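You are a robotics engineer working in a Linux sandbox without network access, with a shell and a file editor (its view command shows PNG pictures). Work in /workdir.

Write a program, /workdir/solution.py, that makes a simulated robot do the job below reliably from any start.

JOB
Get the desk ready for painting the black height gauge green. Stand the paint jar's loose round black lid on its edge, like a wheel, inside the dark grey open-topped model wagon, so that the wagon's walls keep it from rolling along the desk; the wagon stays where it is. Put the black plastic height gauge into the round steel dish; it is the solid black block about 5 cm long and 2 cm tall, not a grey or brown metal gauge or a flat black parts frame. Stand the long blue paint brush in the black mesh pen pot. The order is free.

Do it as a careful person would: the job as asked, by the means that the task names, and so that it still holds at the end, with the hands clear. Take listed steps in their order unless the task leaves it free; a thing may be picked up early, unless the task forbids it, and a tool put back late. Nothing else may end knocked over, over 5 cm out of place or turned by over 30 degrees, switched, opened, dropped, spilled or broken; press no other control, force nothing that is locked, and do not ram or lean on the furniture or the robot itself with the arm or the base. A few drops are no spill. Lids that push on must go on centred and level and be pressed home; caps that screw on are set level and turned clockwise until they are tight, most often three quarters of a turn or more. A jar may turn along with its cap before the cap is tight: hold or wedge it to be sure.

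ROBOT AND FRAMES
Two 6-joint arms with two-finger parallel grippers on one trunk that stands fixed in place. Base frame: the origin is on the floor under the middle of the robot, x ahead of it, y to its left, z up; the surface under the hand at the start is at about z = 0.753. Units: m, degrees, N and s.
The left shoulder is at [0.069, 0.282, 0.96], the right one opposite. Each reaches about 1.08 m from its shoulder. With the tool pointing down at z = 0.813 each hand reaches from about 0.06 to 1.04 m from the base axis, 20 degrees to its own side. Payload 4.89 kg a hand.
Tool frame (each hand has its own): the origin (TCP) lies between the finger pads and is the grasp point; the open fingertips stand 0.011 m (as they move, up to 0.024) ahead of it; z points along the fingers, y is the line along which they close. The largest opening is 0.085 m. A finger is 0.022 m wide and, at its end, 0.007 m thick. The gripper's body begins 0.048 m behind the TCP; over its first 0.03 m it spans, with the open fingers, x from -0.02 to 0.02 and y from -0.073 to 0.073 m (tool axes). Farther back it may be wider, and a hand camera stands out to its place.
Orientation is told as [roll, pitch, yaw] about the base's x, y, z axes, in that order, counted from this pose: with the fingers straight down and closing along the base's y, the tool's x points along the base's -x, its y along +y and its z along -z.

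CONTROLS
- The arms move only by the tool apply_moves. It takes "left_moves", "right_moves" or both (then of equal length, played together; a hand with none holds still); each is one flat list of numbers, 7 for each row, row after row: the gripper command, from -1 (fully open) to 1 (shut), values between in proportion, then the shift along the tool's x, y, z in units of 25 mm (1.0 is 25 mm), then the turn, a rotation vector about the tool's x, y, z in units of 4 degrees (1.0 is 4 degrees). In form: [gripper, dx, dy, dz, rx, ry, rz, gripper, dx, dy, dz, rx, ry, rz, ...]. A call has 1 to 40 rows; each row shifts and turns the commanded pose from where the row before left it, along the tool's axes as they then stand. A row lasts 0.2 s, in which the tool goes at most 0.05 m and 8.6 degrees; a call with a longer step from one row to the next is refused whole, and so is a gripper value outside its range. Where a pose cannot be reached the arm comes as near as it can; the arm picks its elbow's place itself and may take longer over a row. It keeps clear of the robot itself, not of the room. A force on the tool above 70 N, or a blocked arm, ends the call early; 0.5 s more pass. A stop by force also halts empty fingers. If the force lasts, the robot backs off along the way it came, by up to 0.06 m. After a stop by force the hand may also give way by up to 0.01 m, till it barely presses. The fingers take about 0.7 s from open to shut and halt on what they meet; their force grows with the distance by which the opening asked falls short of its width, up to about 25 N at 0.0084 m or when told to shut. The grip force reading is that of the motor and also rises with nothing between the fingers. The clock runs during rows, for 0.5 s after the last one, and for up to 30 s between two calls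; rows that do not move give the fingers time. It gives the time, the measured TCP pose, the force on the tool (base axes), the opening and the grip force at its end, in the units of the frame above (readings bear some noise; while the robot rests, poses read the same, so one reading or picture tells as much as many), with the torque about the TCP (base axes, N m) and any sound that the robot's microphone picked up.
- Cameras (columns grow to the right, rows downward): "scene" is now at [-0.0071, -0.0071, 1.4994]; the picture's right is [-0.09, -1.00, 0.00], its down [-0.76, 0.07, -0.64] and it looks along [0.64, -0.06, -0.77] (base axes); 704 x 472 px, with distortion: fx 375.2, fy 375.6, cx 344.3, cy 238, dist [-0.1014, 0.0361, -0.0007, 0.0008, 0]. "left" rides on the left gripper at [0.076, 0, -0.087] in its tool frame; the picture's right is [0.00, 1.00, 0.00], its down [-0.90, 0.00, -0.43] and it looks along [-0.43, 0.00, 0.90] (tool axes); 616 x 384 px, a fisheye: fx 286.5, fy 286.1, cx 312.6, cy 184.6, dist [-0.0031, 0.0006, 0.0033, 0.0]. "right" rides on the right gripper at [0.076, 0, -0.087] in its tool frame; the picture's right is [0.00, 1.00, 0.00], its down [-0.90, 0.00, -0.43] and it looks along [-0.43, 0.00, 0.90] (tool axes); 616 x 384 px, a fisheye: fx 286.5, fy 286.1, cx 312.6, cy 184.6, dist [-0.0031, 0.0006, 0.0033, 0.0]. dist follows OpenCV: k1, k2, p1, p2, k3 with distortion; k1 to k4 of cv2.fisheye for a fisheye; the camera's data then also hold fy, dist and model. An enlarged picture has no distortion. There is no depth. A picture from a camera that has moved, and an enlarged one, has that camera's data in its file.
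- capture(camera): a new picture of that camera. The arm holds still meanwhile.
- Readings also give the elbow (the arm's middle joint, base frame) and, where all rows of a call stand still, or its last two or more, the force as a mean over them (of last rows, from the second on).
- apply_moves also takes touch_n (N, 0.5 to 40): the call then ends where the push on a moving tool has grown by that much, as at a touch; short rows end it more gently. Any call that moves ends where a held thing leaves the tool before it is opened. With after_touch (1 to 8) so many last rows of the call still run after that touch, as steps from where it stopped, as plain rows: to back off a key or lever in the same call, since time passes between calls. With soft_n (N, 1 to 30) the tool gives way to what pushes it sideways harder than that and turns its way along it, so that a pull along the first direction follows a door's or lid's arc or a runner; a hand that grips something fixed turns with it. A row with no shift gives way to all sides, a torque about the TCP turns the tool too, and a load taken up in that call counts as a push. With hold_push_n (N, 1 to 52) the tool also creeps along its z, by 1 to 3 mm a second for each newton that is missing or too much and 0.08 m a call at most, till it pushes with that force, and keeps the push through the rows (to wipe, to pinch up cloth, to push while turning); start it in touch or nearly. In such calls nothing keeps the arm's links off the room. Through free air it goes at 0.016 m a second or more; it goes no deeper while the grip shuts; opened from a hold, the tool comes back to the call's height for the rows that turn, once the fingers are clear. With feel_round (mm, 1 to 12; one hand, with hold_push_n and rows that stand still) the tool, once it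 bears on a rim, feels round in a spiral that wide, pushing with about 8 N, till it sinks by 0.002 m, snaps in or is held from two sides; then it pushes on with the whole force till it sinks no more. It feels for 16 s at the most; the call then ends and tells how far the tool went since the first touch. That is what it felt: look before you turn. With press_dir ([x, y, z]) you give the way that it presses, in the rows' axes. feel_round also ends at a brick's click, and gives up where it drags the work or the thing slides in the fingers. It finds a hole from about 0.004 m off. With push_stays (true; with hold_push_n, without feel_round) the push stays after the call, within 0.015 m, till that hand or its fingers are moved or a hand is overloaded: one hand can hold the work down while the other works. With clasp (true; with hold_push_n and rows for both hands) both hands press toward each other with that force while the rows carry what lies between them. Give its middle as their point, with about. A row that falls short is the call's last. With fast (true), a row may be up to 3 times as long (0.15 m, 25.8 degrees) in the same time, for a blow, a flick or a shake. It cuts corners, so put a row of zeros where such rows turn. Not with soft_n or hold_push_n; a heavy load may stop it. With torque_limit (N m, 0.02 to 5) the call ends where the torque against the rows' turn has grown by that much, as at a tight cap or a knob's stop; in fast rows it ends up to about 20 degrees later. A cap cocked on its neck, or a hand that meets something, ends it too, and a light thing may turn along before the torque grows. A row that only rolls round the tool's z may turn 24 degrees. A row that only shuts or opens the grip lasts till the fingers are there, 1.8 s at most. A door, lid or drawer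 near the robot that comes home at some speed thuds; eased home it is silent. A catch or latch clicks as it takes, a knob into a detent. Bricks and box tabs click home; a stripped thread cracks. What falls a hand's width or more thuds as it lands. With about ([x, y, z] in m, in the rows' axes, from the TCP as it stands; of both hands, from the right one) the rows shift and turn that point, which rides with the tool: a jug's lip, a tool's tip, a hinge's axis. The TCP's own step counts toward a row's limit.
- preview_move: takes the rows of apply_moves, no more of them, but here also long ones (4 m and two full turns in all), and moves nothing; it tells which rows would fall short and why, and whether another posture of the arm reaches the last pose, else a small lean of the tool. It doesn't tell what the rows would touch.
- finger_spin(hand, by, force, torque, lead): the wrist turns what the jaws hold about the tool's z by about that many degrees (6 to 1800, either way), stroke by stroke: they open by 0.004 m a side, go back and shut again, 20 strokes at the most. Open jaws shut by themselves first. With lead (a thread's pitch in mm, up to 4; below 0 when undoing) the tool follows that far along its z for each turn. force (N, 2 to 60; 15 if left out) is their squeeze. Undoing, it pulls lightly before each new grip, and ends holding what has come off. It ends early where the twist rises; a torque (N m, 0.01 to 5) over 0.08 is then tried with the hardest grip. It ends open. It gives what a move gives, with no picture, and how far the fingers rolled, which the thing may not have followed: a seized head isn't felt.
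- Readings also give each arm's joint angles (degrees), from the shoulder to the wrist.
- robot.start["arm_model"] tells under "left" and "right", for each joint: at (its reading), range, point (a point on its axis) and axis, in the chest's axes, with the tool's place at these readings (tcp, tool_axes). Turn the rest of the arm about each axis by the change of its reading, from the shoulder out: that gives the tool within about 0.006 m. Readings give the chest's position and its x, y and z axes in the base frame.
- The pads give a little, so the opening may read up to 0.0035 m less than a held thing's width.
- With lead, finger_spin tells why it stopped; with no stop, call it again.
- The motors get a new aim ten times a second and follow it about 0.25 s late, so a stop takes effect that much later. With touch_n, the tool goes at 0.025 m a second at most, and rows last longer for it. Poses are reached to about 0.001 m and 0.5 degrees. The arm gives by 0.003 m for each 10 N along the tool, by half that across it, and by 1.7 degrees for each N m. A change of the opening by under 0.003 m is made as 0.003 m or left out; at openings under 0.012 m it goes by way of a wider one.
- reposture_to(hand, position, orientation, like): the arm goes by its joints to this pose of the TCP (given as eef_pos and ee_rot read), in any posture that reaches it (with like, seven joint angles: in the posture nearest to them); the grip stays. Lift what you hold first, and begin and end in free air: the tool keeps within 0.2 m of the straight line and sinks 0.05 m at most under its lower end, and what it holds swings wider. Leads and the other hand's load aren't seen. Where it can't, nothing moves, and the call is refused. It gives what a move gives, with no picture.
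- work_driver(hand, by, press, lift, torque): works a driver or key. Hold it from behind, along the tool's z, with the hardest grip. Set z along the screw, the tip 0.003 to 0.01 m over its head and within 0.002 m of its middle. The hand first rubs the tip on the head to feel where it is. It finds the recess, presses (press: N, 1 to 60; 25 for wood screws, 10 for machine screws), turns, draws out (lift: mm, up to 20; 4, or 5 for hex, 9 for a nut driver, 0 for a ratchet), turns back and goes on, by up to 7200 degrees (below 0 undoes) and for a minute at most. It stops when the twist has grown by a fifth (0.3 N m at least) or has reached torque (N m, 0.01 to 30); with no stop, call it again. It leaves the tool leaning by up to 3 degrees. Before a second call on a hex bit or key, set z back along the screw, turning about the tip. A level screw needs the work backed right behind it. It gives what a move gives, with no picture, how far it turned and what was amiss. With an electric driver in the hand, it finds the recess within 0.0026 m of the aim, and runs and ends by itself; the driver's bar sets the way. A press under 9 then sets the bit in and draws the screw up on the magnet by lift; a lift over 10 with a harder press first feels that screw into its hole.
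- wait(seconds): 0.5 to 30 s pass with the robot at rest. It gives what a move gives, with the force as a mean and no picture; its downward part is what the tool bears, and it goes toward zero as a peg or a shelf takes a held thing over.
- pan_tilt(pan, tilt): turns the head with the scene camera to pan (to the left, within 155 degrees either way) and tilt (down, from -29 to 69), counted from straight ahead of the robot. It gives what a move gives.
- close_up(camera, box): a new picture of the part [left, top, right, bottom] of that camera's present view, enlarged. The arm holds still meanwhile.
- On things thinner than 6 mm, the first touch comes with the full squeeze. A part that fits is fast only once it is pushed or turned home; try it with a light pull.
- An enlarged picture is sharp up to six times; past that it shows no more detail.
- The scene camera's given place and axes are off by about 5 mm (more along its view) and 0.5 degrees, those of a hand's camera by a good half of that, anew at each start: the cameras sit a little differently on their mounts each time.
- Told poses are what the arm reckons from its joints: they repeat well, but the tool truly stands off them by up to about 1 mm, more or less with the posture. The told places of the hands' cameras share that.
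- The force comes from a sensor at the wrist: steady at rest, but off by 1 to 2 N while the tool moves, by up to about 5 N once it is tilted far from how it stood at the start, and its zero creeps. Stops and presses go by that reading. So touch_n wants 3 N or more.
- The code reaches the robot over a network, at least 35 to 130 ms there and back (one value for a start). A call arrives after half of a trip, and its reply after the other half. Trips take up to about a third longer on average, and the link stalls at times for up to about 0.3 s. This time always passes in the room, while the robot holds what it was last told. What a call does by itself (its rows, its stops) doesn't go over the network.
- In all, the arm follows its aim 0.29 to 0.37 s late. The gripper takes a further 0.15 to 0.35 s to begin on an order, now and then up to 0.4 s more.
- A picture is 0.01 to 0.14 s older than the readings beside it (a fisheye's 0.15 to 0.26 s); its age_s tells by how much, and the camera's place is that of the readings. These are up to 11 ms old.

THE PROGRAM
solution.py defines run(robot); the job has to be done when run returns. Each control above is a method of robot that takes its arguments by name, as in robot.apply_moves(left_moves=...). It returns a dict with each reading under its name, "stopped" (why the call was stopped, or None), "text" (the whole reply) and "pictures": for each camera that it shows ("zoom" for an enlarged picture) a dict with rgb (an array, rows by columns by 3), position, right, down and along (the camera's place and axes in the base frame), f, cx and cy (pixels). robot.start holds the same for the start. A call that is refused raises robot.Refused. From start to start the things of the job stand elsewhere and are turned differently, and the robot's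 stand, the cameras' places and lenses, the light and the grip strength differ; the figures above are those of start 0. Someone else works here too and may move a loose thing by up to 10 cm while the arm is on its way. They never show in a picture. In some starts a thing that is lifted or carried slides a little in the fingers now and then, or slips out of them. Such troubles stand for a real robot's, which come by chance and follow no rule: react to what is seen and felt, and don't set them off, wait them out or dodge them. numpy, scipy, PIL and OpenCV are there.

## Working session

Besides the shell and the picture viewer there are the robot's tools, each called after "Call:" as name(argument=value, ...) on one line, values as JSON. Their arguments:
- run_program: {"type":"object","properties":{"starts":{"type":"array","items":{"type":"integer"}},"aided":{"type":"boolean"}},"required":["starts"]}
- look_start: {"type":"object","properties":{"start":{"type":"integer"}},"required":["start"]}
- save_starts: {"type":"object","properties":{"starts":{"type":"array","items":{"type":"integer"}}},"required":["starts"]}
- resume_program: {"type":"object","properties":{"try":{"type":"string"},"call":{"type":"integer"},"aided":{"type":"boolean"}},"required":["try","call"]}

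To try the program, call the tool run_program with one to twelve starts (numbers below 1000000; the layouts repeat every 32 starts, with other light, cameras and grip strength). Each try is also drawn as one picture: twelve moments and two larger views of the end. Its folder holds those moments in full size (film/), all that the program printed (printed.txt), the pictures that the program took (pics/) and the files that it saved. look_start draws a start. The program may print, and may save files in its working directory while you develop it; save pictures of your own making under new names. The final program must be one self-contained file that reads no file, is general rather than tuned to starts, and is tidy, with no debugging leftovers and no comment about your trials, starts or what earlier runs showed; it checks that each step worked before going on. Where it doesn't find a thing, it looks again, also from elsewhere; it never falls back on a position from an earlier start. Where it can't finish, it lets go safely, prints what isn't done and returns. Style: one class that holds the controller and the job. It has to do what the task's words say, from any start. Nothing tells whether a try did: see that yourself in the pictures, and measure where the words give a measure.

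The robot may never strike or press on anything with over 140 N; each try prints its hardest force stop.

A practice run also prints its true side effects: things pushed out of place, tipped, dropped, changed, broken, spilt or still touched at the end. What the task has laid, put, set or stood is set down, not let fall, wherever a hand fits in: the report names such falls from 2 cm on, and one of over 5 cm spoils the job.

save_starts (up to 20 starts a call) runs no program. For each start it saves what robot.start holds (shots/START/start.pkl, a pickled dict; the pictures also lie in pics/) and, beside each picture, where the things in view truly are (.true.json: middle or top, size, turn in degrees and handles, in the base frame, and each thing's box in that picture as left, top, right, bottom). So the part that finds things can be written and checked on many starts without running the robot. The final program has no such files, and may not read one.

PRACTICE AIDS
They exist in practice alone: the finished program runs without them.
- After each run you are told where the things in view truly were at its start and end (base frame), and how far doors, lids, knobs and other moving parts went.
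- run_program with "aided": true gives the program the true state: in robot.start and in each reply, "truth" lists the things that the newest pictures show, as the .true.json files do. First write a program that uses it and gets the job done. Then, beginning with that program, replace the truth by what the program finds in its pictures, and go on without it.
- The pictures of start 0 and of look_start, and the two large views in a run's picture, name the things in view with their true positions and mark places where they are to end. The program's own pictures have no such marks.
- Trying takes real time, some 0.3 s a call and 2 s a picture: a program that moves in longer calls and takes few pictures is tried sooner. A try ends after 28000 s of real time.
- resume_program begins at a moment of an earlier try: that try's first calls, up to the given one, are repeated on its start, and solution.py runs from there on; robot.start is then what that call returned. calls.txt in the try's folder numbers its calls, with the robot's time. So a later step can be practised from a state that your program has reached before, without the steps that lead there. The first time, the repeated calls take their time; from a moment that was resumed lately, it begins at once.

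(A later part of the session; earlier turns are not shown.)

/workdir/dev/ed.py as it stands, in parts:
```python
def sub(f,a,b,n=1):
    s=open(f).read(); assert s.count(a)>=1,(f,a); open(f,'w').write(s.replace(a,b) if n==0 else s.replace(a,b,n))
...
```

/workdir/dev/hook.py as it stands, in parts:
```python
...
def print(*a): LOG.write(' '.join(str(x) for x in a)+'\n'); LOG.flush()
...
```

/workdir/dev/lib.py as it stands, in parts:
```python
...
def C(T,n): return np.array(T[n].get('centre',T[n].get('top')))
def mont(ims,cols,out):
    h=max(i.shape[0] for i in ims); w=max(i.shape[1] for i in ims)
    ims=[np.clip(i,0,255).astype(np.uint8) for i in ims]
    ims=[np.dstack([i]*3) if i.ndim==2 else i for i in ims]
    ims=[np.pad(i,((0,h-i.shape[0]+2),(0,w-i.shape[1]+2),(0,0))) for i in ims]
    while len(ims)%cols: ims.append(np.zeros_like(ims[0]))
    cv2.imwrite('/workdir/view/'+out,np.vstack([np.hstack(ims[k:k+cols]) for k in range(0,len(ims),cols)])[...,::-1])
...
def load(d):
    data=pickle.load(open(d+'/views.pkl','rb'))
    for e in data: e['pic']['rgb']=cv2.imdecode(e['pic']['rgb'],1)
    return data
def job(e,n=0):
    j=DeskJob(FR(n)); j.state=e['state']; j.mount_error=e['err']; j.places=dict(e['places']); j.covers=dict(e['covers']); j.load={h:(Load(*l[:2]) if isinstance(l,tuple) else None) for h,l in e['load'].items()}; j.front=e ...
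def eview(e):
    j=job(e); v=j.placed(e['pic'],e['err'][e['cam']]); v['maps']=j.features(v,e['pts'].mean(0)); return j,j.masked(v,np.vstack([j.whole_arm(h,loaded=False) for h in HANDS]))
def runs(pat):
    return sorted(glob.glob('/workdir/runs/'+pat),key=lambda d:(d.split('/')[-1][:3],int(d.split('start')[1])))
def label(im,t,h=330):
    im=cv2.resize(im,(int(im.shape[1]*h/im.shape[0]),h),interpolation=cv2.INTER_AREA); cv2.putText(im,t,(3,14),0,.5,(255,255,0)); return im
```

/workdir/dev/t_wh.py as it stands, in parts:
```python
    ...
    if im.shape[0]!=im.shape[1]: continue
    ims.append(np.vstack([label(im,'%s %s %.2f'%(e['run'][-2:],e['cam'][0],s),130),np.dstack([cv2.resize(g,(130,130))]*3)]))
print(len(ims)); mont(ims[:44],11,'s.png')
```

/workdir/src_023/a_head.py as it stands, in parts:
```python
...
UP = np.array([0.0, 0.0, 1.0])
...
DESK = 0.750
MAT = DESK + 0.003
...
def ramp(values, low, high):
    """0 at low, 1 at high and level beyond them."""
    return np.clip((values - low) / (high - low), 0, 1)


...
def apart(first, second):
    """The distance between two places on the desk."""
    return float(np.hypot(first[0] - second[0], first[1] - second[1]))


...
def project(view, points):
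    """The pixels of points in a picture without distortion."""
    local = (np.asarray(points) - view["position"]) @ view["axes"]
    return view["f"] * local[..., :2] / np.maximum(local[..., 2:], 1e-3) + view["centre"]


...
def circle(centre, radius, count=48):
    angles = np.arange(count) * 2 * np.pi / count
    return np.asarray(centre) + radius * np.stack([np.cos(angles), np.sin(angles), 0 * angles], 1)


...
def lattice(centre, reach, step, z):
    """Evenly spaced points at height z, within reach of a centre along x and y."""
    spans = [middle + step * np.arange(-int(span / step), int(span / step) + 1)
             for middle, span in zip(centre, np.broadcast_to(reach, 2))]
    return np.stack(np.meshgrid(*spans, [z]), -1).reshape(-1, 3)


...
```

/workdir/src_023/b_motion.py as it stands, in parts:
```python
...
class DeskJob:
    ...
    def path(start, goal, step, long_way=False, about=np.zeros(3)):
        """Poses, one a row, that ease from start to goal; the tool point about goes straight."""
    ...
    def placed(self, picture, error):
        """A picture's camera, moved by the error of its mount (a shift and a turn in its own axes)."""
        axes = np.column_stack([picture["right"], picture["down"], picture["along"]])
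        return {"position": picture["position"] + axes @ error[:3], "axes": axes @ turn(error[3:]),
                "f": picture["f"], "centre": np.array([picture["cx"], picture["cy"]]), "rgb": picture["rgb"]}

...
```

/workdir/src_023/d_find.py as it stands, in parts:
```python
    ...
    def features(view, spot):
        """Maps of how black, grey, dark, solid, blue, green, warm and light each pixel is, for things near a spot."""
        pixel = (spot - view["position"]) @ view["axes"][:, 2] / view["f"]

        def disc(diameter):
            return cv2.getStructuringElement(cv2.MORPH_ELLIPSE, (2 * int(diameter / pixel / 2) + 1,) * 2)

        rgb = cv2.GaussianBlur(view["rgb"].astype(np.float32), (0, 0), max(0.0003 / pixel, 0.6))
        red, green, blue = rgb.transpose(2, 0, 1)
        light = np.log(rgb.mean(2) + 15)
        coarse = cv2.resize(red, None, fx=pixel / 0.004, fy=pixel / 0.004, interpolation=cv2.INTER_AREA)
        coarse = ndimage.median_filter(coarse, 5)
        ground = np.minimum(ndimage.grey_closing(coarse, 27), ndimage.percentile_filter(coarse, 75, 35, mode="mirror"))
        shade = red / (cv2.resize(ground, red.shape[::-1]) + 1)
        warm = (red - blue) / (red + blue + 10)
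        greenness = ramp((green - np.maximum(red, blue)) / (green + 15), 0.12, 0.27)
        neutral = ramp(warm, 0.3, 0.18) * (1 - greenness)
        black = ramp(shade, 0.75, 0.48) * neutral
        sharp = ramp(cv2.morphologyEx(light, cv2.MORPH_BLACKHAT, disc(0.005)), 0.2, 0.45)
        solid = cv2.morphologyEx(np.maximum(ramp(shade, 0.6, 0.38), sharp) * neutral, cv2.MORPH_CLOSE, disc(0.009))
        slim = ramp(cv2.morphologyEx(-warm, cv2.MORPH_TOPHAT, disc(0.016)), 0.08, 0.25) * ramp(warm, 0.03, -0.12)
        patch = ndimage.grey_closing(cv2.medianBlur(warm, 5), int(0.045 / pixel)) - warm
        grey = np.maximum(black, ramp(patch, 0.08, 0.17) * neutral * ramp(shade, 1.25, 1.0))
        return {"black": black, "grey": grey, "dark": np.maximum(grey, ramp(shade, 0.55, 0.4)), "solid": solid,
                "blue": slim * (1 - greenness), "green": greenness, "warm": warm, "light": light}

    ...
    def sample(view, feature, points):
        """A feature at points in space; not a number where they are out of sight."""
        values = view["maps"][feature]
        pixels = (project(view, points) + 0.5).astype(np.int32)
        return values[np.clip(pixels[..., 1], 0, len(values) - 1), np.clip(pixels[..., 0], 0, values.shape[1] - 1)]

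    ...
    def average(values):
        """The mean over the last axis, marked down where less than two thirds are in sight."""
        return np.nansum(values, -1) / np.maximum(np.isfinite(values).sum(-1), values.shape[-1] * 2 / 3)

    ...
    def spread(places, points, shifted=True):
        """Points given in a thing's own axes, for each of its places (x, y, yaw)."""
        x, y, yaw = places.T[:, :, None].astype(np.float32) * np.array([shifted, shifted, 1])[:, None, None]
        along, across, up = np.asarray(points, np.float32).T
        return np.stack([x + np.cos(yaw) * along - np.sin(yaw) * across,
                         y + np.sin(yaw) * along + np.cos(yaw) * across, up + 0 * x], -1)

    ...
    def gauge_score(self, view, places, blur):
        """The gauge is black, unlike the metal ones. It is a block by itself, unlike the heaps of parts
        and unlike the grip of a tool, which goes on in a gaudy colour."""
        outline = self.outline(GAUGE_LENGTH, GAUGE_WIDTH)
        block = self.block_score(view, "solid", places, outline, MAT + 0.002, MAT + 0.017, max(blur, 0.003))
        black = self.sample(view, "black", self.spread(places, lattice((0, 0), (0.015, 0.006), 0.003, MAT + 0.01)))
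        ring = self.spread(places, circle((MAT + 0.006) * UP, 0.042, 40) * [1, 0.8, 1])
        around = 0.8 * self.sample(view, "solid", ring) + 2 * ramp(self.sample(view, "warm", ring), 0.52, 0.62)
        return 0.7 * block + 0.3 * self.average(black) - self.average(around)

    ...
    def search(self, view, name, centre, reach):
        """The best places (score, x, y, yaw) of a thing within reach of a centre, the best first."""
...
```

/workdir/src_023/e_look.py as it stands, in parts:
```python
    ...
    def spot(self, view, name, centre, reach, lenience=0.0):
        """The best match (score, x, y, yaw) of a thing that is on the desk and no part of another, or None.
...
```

View /workdir/view/s.png

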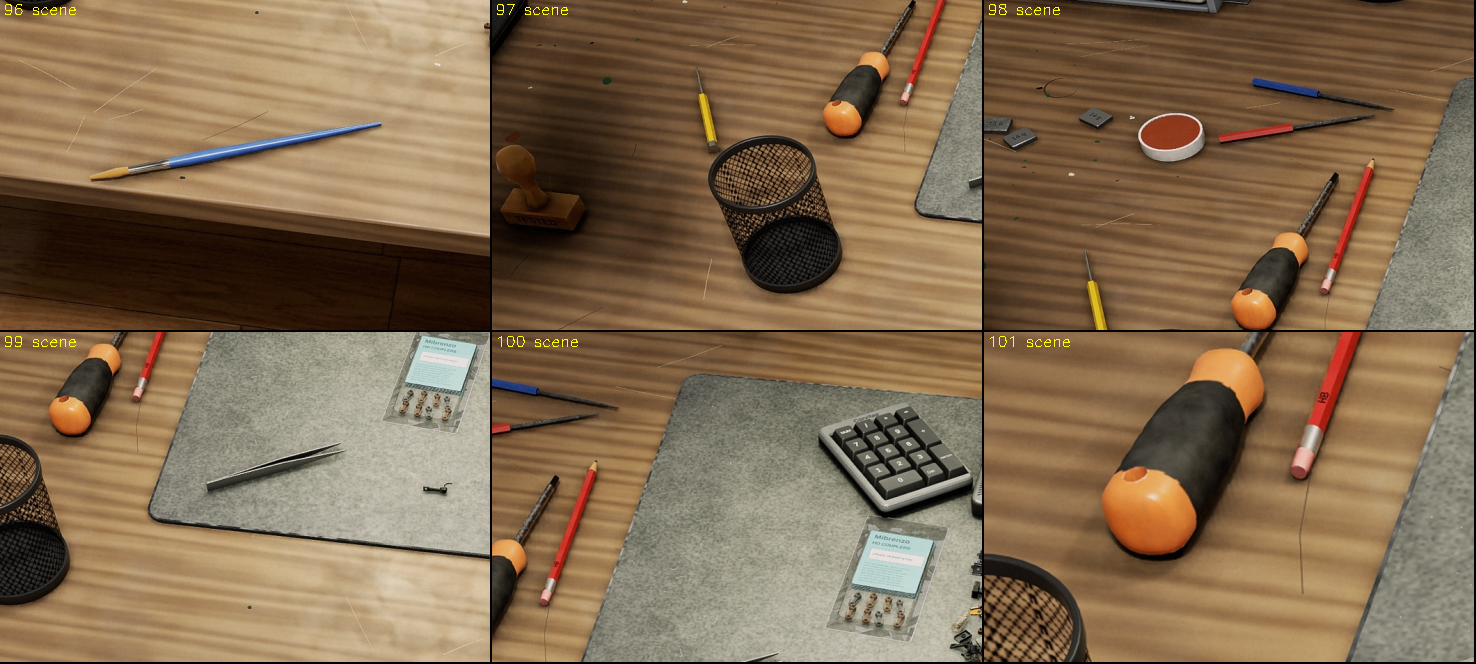

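```bash
cd /workdir/dev; cat > t_n2.py <<'E'
from lib import *
from multiprocessing import Pool
def f(d):
    out=[]
    try: data=load(d)
    except Exception as x: return out
    T={}
    for e in data: T.update(e['truth'])
    if 'cross screwdriver' not in T: return out
    c=C(T,'cross screwdriver'); seen=0
    for e in data:
        v=job(e).placed(e['pic'],e['err'][e['cam']]); px=project(v,c); h,w=v['rgb'].shape[:2]
        if not(0<px[0]<w and 0<px[1]<h) or (c-v['position'])@v['axes'][:,2]<0.05: continue
        if e['cam']=='scene' and ('tile' not in e['stack'] or seen>5): continue
        if 'view' not in e['stack']: continue
        if e['cam']=='scene' and np.ptp(e['pts'][:,0])>0.4: continue
        seen+=e['cam']=='scene'
        j,v=eview(e); r=j.search(v,'gauge',c,0.06)
        if r: out.append((round(r[0][0],2),d.split('/')[-1],e['call'],e['cam'],np.round(px/[w,h],2).tolist(),np.round(np.array(r[0][1:3])-c[:2],3).tolist()))
    return out
ds=runs('02[0-4]_*')+runs('01[6-9]_*')
ds=[d for d in ds if os.path.exists(d+'/views.pkl')]
with Pool(os.cpu_count()) as p: res=sum(p.map(f,ds),[])
res.sort(reverse=True); print(len(res),os.cpu_count())
for r in [r for r in res if r[3]=='scene'][:14]: print(r)
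for r in [r for r in res if r[3]!='scene'][:10]: print(r)
E
time python3 t_n2.py
```

```text
374 2
(0.93, '016_start48', 545, 'scene', [0.81, 0.85], [-0.037, 0.005])
(0.91, '018_start48', 368, 'scene', [0.21, 0.87], [-0.036, 0.006])
(0.91, '018_start48', 117, 'scene', [0.81, 0.85], [-0.037, 0.006])
(0.91, '018_start48', 112, 'scene', [0.21, 0.87], [-0.036, 0.006])
(0.9, '018_start45', 114, 'scene', [0.62, 0.87], [-0.037, 0.008])
(0.9, '016_start48', 542, 'scene', [0.21, 0.87], [-0.036, 0.006])
(0.88, '024_start29', 100, 'scene', [0.04, 0.65], [-0.04, -0.001])
(0.88, '024_start29', 50, 'scene', [0.04, 0.65], [-0.04, -0.001])
(0.88, '017_start42', 332, 'scene', [0.04, 0.71], [-0.039, 0.002])
(0.88, '017_start42', 313, 'scene', [0.04, 0.71], [-0.039, 0.002])
(0.87, '016_start42', 374, 'scene', [0.04, 0.71], [-0.04, 0.001])
(0.87, '016_start42', 319, 'scene', [0.04, 0.71], [-0.039, 0.002])
(0.87, '016_start42', 300, 'scene', [0.04, 0.71], [-0.039, 0.002])
(0.85, '017_start46', 116, 'scene', [0.54, 0.85], [-0.038, 0.005])
(0.89, '022_start81', 443, 'left', [0.71, 0.93], [-0.037, 0.0])
(0.89, '022_start81', 182, 'left', [0.71, 0.93], [-0.038, 0.002])
(0.89, '022_start81', 115, 'left', [0.71, 0.93], [-0.039, 0.0])
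(0.88, '022_start81', 510, 'left', [0.71, 0.93], [-0.039, 0.0])
(0.82, '016_start37', 369, 'left', [0.58, 0.99], [-0.031, 0.003])
(0.76, '016_start34', 971, 'left', [0.71, 0.93], [-0.039, 0.003])
(0.75, '016_start34', 1586, 'left', [0.72, 0.93], [-0.04, 0.002])
(0.74, '018_start51', 391, 'left', [0.72, 0.93], [-0.043, -0.002])
(0.74, '017_start34', 121, 'left', [0.71, 0.93], [-0.038, 0.004])
(0.74, '016_start34', 509, 'left', [0.71, 0.93], [-0.039, 0.003])
real	1m25.027s
user	2m33.604s
sys	0m7.409s
```

```bash
cd /workdir/dev; cat > t_n3.py <<'E'
from lib import *
from multiprocessing import Pool
def f(d):
    out=[]
    data=load(d)
    T={}
    for e in data: T.update(e['truth'])
    if 'cross screwdriver' not in T: return out
    c=C(T,'cross screwdriver')-[0.038,0,0]; seen=0
    for e in data:
        if 'view' not in e['stack']: continue
        v=job(e).placed(e['pic'],e['err'][e['cam']]); px=project(v,circle(c,0.05)); h,w=v['rgb'].shape[:2]
        if not((px>0).all() and (px<[w,h]).all()) or (c-v['position'])@v['axes'][:,2]<0.05: continue
        if e['cam']=='scene' and (np.ptp(e['pts'][:,0])>0.4 or seen>2): continue
        seen+=e['cam']=='scene'
        j,v=eview(e); r=j.search(v,'gauge',c,0.04)
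        if r: out.append((round(r[0][0],2),d.split('/')[-1],e['call'],e['cam'],r[0][1:],e))
    return out
ds=[d for d in runs('02[0-4]_*')+runs('01[3-9]_*') if os.path.exists(d+'/views.pkl')]
with Pool(2) as p: res=sum(p.map(f,ds),[])
res.sort(key=lambda r:-r[0]); print(len(res))
for r in [r for r in res if r[3]=='scene'][:10]: print(r[:4])
for r in [r for r in res if r[3]!='scene'][:8]: print(r[:4])
keep=[r for r in res if r[3]=='scene'][:30]+[r for r in res if r[3]!='scene'][:15]
pickle.dump(keep,open('sd.pkl','wb'))
E
time python3 t_n3.py; cat t_g4.py | head -40; cat mk_g.py
```

```text
489
(0.8, '015_start50', 203, 'scene')
(0.8, '019_start50', 222, 'scene')
(0.79, '019_start41', 222, 'scene')
(0.78, '013_start41', 138, 'scene')
(0.78, '014_start41', 197, 'scene')
(0.78, '014_start41', 219, 'scene')
(0.78, '015_start41', 224, 'scene')
(0.77, '014_start41', 190, 'scene')
(0.76, '020_start69', 152, 'scene')
(0.76, '016_start37', 359, 'scene')
(0.89, '022_start81', 115, 'left')
(0.89, '022_start81', 182, 'left')
(0.89, '022_start81', 443, 'left')
(0.88, '022_start81', 510, 'left')
(0.77, '018_start51', 391, 'left')
(0.76, '016_start34', 971, 'left')
(0.75, '016_start34', 1586, 'left')
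(0.74, '016_start48', 388, 'left')
from lib import *
V=pickle.load(open('gviews.pkl','rb'))
for e in V:
    if e['run']=='012_start9' and e['call']==132 or e['run']=='010_start15' and e['kind']=='sweep' and apart(e['pts'].mean(0),(0.78,0.4))<0.12:
        e['pic']['rgb']=cv2.imdecode(e['pic']['rgb'],1); j,v=eview(e)
        for m in j.search(v,'gauge',(0.78,0.41),0.04)[:2]:
            p=np.array([m[1:]])
            print(e['run'],np.round(m,3),[j.sample(v,'warm',j.spread(p,circle((MAT+0.015)*UP,r,4))).round(2) for r in (0.026,0.03,0.034)])
from lib import *
# cache of views for finder tests: head tiles, sweeps and measures
out=[]; seen=set()
for d in runs('007*')+runs('010*')+runs('012*'):
    for e in load(d):
        if any(l is not None for l in e['load'].values()) or not e['err']['left'].any(): continue
        st=e['stack']; c=e['pts'].mean(0); size=np.ptp(e['pts'][:,0])
        t=e['truth'].get('black height gauge'); g=tuple(np.round(t['centre'],2)) if t else None
        kind='tile' if 'tile' in st and size<0.36 else 'sweep' if st[-2]=='sweep' else 'meas' if st[-2]=='measure' and abs(size-0.128)<0.003 else None
        key=(d,kind,e['cam'],tuple(np.round(c,2)),g if g and apart(g,c)<0.3 else None)
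        if not kind or key in seen: continue
        seen.add(key); e['kind']=kind; e['run']=d[14:]; e['pic']['rgb']=cv2.imencode('.jpg',e['pic']['rgb'],[1,97,cv2.IMWRITE_JPEG_SAMPLING_FACTOR,cv2.IMWRITE_JPEG_SAMPLING_FACTOR_444])[1]; out.append(e)
pickle.dump(out,open('gviews.pkl','wb')); import collections; print(collections.Counter((e['kind'],e['cam']=='scene') for e in out))
real	1m55.800s
user	3m16.619s
sys	0m6.169s
```

```bash
cd /workdir/dev; cat > t_n4.py <<'E'
from lib import *
K=pickle.load(open('sd.pkl','rb')); ims=[]
for s,run,call,cam,place,e in [K[i] for i in (0,2,8,12,30,34,35,37)]:
    j,v=eview(e); p=np.array([place]); ring=j.spread(p,circle((MAT+0.006)*UP,0.042,40)*[1,.8,1])[0]
    px=project(v,ring); c=px.mean(0).astype(int); r=int(np.ptp(px,axis=0).max()*0.9)
    im=v['rgb'].copy(); w=np.nan_to_num(v['maps']['warm']); w=np.dstack([ramp(w,0.3,0.7)*255]*3).astype(np.uint8).copy()
    for q in px: cv2.circle(im,tuple(q.astype(int)),1,(0,255,255),-1); cv2.circle(w,tuple(q.astype(int)),1,(0,255,255),-1)
    cut=lambda a: cv2.resize(cv2.getRectSubPix(a,(2*r,2*r),tuple(map(float,c))),(280,280))
    ims+=[label(cut(im),'%s %s %.2f'%(run,cam,s),280),cut(w)]
    print(run,cam,np.sort(j.sample(v,'warm',ring)).round(2)[[10,20,30,35,37,39]])
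mont(ims,4,'s.png')
E
python3 t_n4.py
```

```text
015_start50 scene [0.33 0.37 0.45 0.5  0.52 0.53]
019_start41 scene [0.34 0.37 0.48 0.51 0.52 0.54]
020_start69 scene [0.33 0.35 0.47 0.5  0.52 0.52]
020_start69 scene [0.34 0.36 0.47 0.49 0.51 0.52]
022_start81 left [0.31 0.39  nan  nan  nan  nan]
018_start51 left [0.31 0.39  nan  nan  nan  nan]
016_start34 left [0.33 0.44  nan  nan  nan  nan]
016_start48 left [0.35 0.38 0.45 0.5  0.5  0.52]
```

View /workdir/view/s.png

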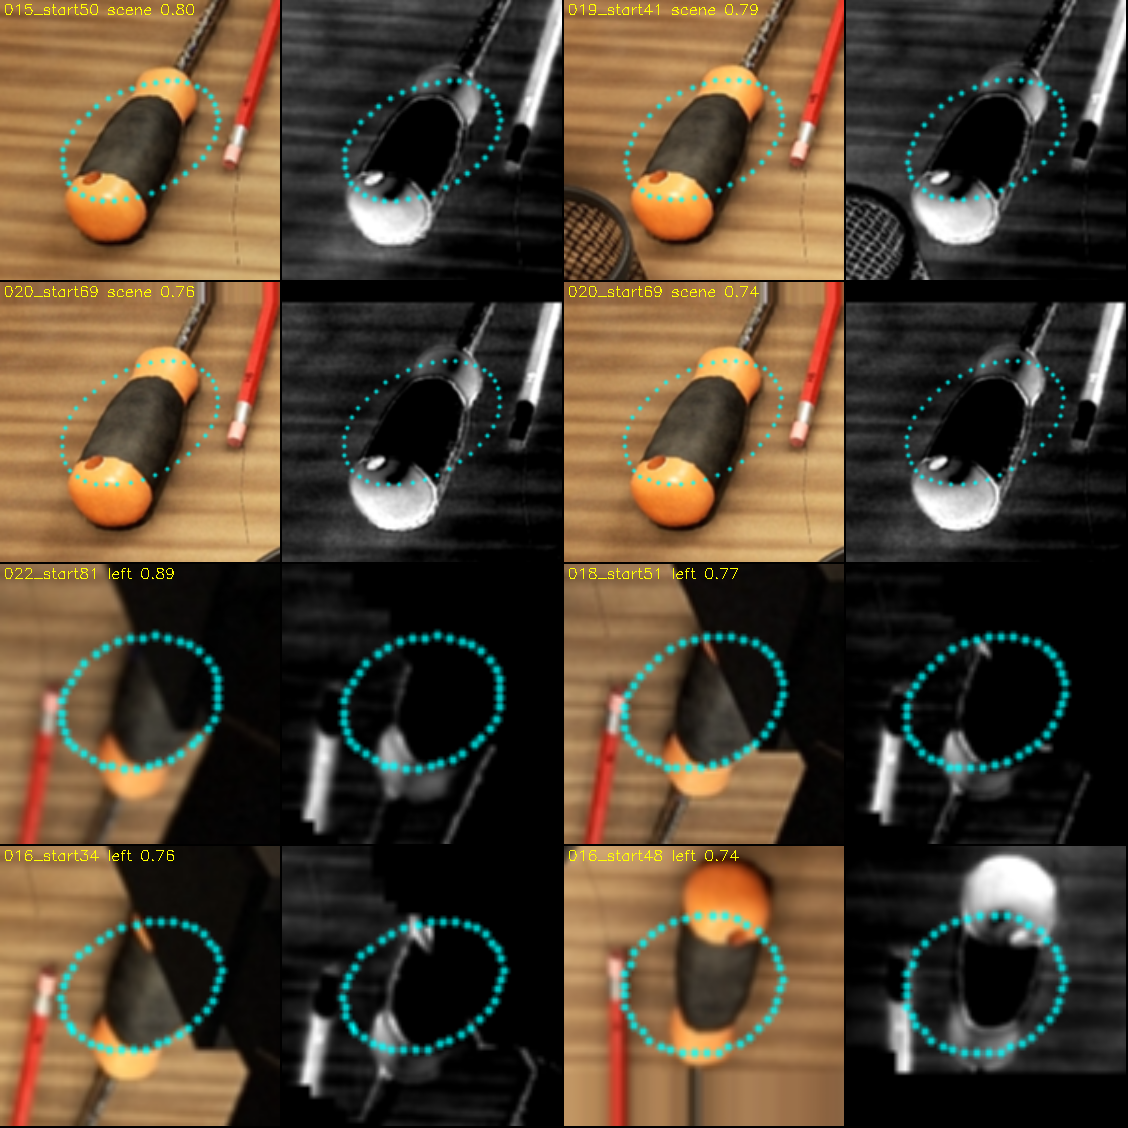

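```bash
cd /workdir/dev; cat ed.py; cat > /tmp/e1.py <<'E'
exec(open('/workdir/dev/ed.py').read())
sub(D,'''"""Maps of how black, grey, dark, solid, blue, green, warm and light each pixel is, for things near a spot."""''',
'''"""Maps of how black, grey, dark, solid, blue, green, warm and light each pixel is, and of whether it is
        close to a gaudy patch, for things near a spot."""''')
sub(D,'''        return {"black": black,''','''        gaudy = ndimage.minimum_filter(ramp(warm, 0.47, 0.55) * ramp(shade, 0.65, 0.85), int(0.007 / pixel))
        return {"black": black,''')
sub(D,'''"green": greenness, "warm": warm, "light": light}''','''"green": greenness, "warm": warm, "light": light,
                "gaudy": ndimage.maximum_filter(gaudy, int(0.05 / pixel))}''')
sub(D,'''2 * ramp(self.sample(view, "warm", ring), 0.52, 0.62)''','''1.5 * self.sample(view, "gaudy", ring)''')
E
python3 /tmp/e1.py; cat > t_n5.py <<'E'
from lib import *
K=pickle.load(open('sd.pkl','rb')); out=[]
for s,run,call,cam,place,e in K:
    j,v=eview(e); r=j.search(v,'gauge',place[:2],0.04)
    out.append((cam[0],s,round(r[0][0],2) if r else None))
print(out)
# tiles: where is gaudy
ims=[]
for d in runs('02[0-4]_*'):
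    if not os.path.exists(d+'/views.pkl'): continue
    data=load(d); e=[e for e in data if 'find_front' in e['stack']][0]
    j,v=eview(e); g=np.nan_to_num(v['maps']['gaudy'])[...,None]
    ims.append(label((v['rgb']*(1-0.7*g)+0.7*g*[0,255,255]).astype(np.uint8),d[14:],200))
mont(ims[:20],5,'s.png')
E
python3 t_n5.py
```

```text
def sub(f,a,b,n=1):
    s=open(f).read(); assert s.count(a)>=1,(f,a); open(f,'w').write(s.replace(a,b) if n==0 else s.replace(a,b,n))
def between(f,a,b,new):
    s=open(f).read(); i=s.index(a); k=s.index(b,i); open(f,'w').write(s[:i]+new+s[k:])
A,B,C,D,E,F=['/workdir/src/'+x for x in ('a_head.py','b_motion.py','c_calib.py','d_find.py','e_look.py','f_job.py')]
[('s', 0.8, 0.06), ('s', 0.8, 0.05), ('s', 0.79, 0.09), ('s', 0.78, -0.17), ('s', 0.78, -0.01), ('s', 0.78, 0.1), ('s', 0.78, 0.1), ('s', 0.77, 0.12), ('s', 0.76, 0.1), ('s', 0.76, 0.13), ('s', 0.75, 0.12), ('s', 0.75, -0.18), ('s', 0.74, 0.07), ('s', 0.74, -0.17), ('s', 0.74, -0.03), ('s', 0.74, -0.16), ('s', 0.74, -0.25), ('s', 0.74, -0.27), ('s', 0.73, 0.04), ('s', 0.73, -0.03), ('s', 0.73, -0.23), ('s', 0.73, 0.02), ('s', 0.73, -0.18), ('s', 0.73, 0.11), ('s', 0.72, 0.04), ('s', 0.72, -0.27), ('s', 0.72, -0.24), ('s', 0.72, -0.28), ('s', 0.72, -0.02), ('s', 0.72, -0.29), ('l', 0.89, 0.69), ('l', 0.89, 0.64), ('l', 0.89, 0.63), ('l', 0.88, 0.69), ('l', 0.77, 0.76), ('l', 0.76, 0.78), ('l', 0.75, 0.75), ('l', 0.74, -0.08), ('l', 0.74, 0.75), ('l', 0.74, 0.74), ('l', 0.73, 0.74), ('l', 0.73, 0.74), ('l', 0.72, 0.72), ('l', 0.72, 0.72), ('l', 0.72, 0.75)]
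```

View /workdir/view/s.png

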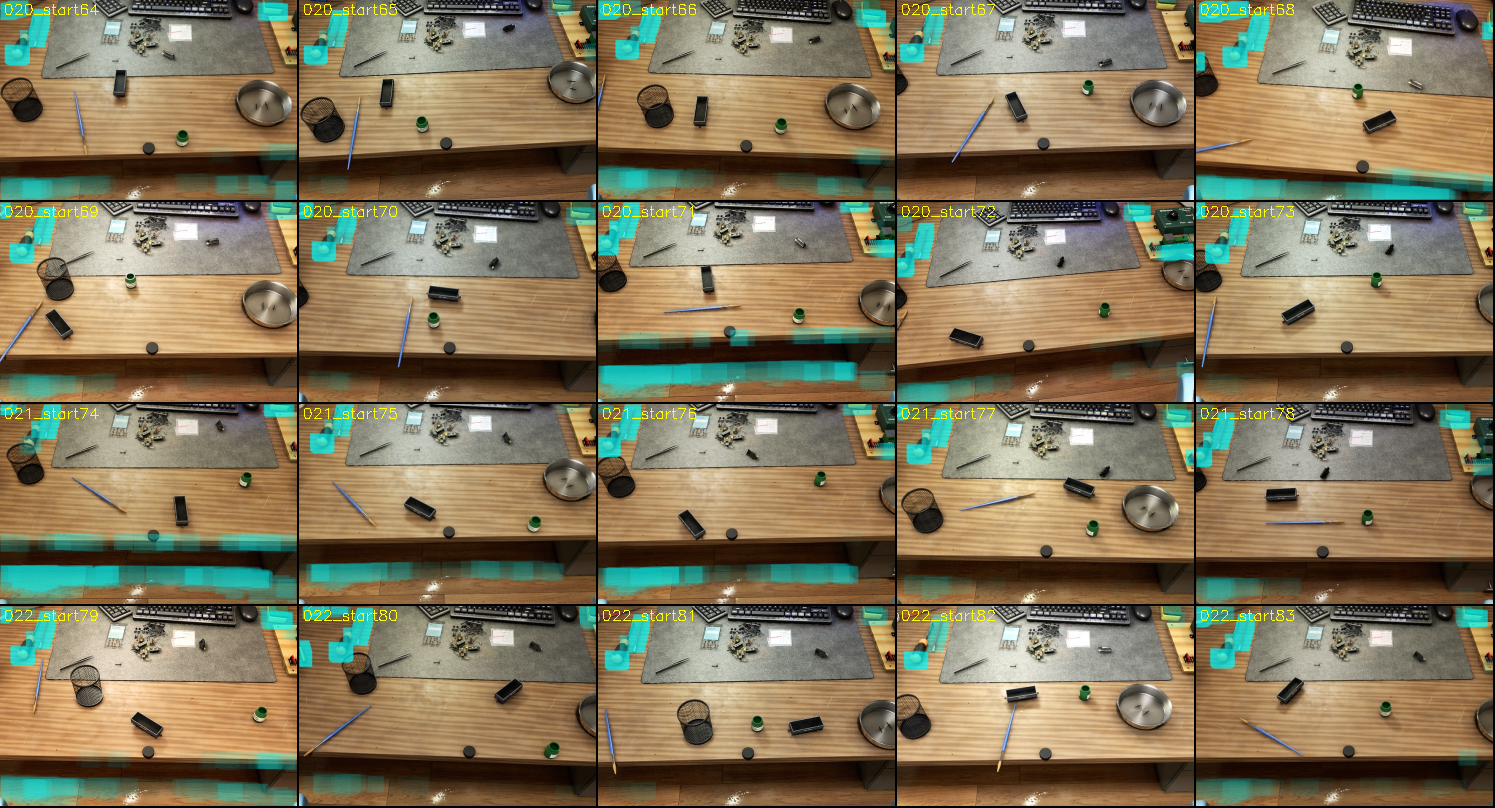

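```bash
cd /workdir/dev; cat > /tmp/e1.py <<'E'
exec(open('/workdir/dev/ed.py').read())
sub(D,'''        gaudy = ndimage.minimum_filter(ramp(warm, 0.47, 0.55) * ramp(shade, 0.65, 0.85), int(0.007 / pixel))''',
'''        orange = ramp((red - green) / (red + green + 10), 0.22, 0.27) * ramp(shade, 0.65, 0.85)
        gaudy = ndimage.minimum_filter(orange, int(0.007 / pixel))''')
E
python3 /tmp/e1.py; python3 t_n5.py
```

```text
[('s', 0.8, 0.12), ('s', 0.8, 0.16), ('s', 0.79, 0.19), ('s', 0.78, -0.12), ('s', 0.78, -0.1), ('s', 0.78, 0.17), ('s', 0.78, 0.17), ('s', 0.77, 0.01), ('s', 0.76, 0.01), ('s', 0.76, 0.21), ('s', 0.75, 0.2), ('s', 0.75, -0.01), ('s', 0.74, -0.03), ('s', 0.74, 0.14), ('s', 0.74, -0.14), ('s', 0.74, -0.16), ('s', 0.74, -0.05), ('s', 0.74, -0.08), ('s', 0.73, 0.12), ('s', 0.73, 0.16), ('s', 0.73, -0.05), ('s', 0.73, 0.15), ('s', 0.73, -0.1), ('s', 0.73, 0.14), ('s', 0.72, 0.14), ('s', 0.72, -0.23), ('s', 0.72, -0.04), ('s', 0.72, -0.09), ('s', 0.72, -0.15), ('s', 0.72, -0.09), ('l', 0.89, 0.16), ('l', 0.89, 0.28), ('l', 0.89, 0.26), ('l', 0.88, 0.29), ('l', 0.77, 0.32), ('l', 0.76, 0.31), ('l', 0.75, 0.34), ('l', 0.74, -0.07), ('l', 0.74, 0.33), ('l', 0.74, 0.74), ('l', 0.73, 0.37), ('l', 0.73, 0.27), ('l', 0.72, 0.72), ('l', 0.72, 0.46), ('l', 0.72, 0.4)]
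```

View /workdir/view/s.png

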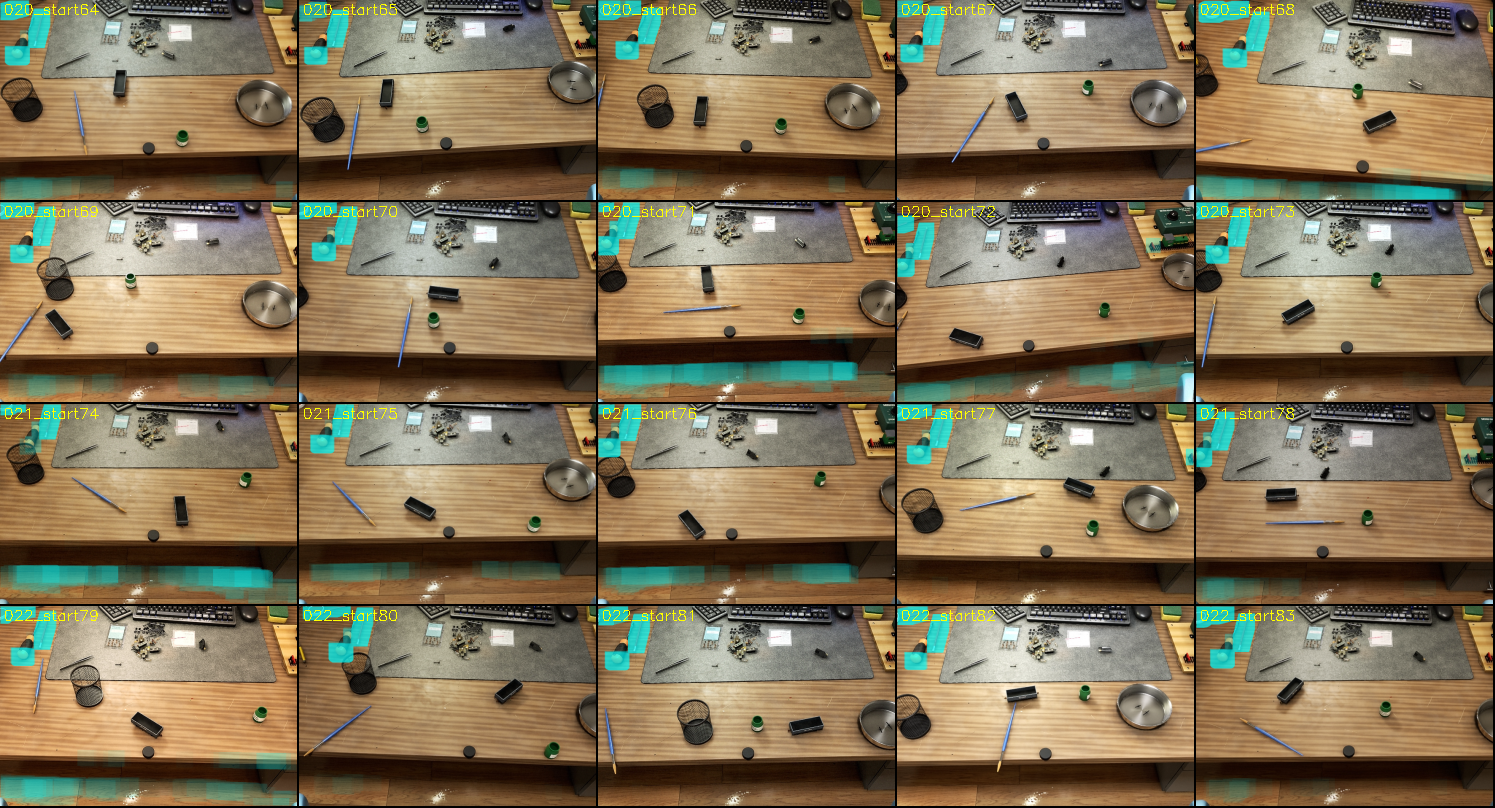

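```bash
cd /workdir/dev; cat > t_n6.py <<'E'
from lib import *
from multiprocessing import Pool
def f(d):
    data=load(d); out=[]; wood=[]; seen=set()
    for e in data:
        if 'view' not in e['stack'] or not e['err']['left'].any(): continue
        t=e['truth'].get('black height gauge')
        if not t or any(l is not None for l in e['load'].values()): continue
        c=np.array(t['centre']); size=np.ptp(e['pts'][:,0])
        if 'measure' not in e['stack'] or apart(e['pts'].mean(0),c)>0.02 or size>0.14: continue
        key=(e['cam'],*np.round(c,2))
        if key in seen: continue
        seen.add(key); j,v=eview(e)
        ring=j.spread(np.array([[*c[:2],0]]),circle((MAT+0.006)*UP,0.042,40))
        out.append((round(float(j.average(j.sample(v,'gaudy',ring))[0]),2),d[14:],e['call'],e['cam'],c.tolist()))
    e=[e for e in data if 'find_front' in e['stack']]
    if e:
        j,v=eview(e[0]); j.front=data[-1].get('front',0.36)
        g=lattice((j.front+0.13,-0.05),(0.1,0.33),0.005,DESK); rgb=cv2.blur(v['rgb'],(3,3)).astype(float); v['maps']['r']=(rgb[...,0]-rgb[...,1])/(rgb[...,0]+rgb[...,1]+10)
        wood.append((round(float(np.nanmean(j.sample(v,'gaudy',g))),3),np.nanpercentile(j.sample(v,'r',g),[50,95]).round(3).tolist(),d[14:]))
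    return out,wood
ds=[d for d in runs('02[0-4]_*')+runs('01[3-9]_*') if os.path.exists(d+'/views.pkl')]
with Pool(2) as p: res=p.map(f,ds)
a=sorted(sum([r[0] for r in res],[]),reverse=True); print(len(a)); [print(x) for x in a[:6]]
b=sorted(sum([r[1] for r in res],[]),key=lambda r:-r[1][0]); print(len(b)); [print(x) for x in b[:8]+b[-2:]]
E
time python3 t_n6.py
```

```text
181
(0.0, '024_start29', 338, 'right', [0.76, -0.143, 0.763])
(0.0, '024_start20', 49, 'scene', [0.786, 0.192, 0.763])
(0.0, '022_start83', 148, 'right', [0.577, -0.365, 0.759])
(0.0, '022_start83', 136, 'scene', [0.577, -0.365, 0.759])
(0.0, '022_start83', 112, 'right', [0.728, -0.237, 0.763])
(0.0, '022_start83', 47, 'scene', [0.728, -0.237, 0.763])
68
(0.003, [0.127, 0.17], '022_start79')
(0.011, [0.12, 0.174], '013_start39')
(0.011, [0.12, 0.173], '014_start39')
(0.011, [0.12, 0.173], '018_start39')
(0.0, [0.119, 0.16], '021_start78')
(0.0, [0.117, 0.153], '022_start83')
(0.001, [0.115, 0.162], '020_start71')
(0.0, [0.114, 0.156], '021_start74')
(0.0, [0.074, 0.118], '020_start67')
(0.0, [0.074, 0.126], '015_start33')
real	0m58.365s
user	1m45.652s
sys	0m5.262s
```

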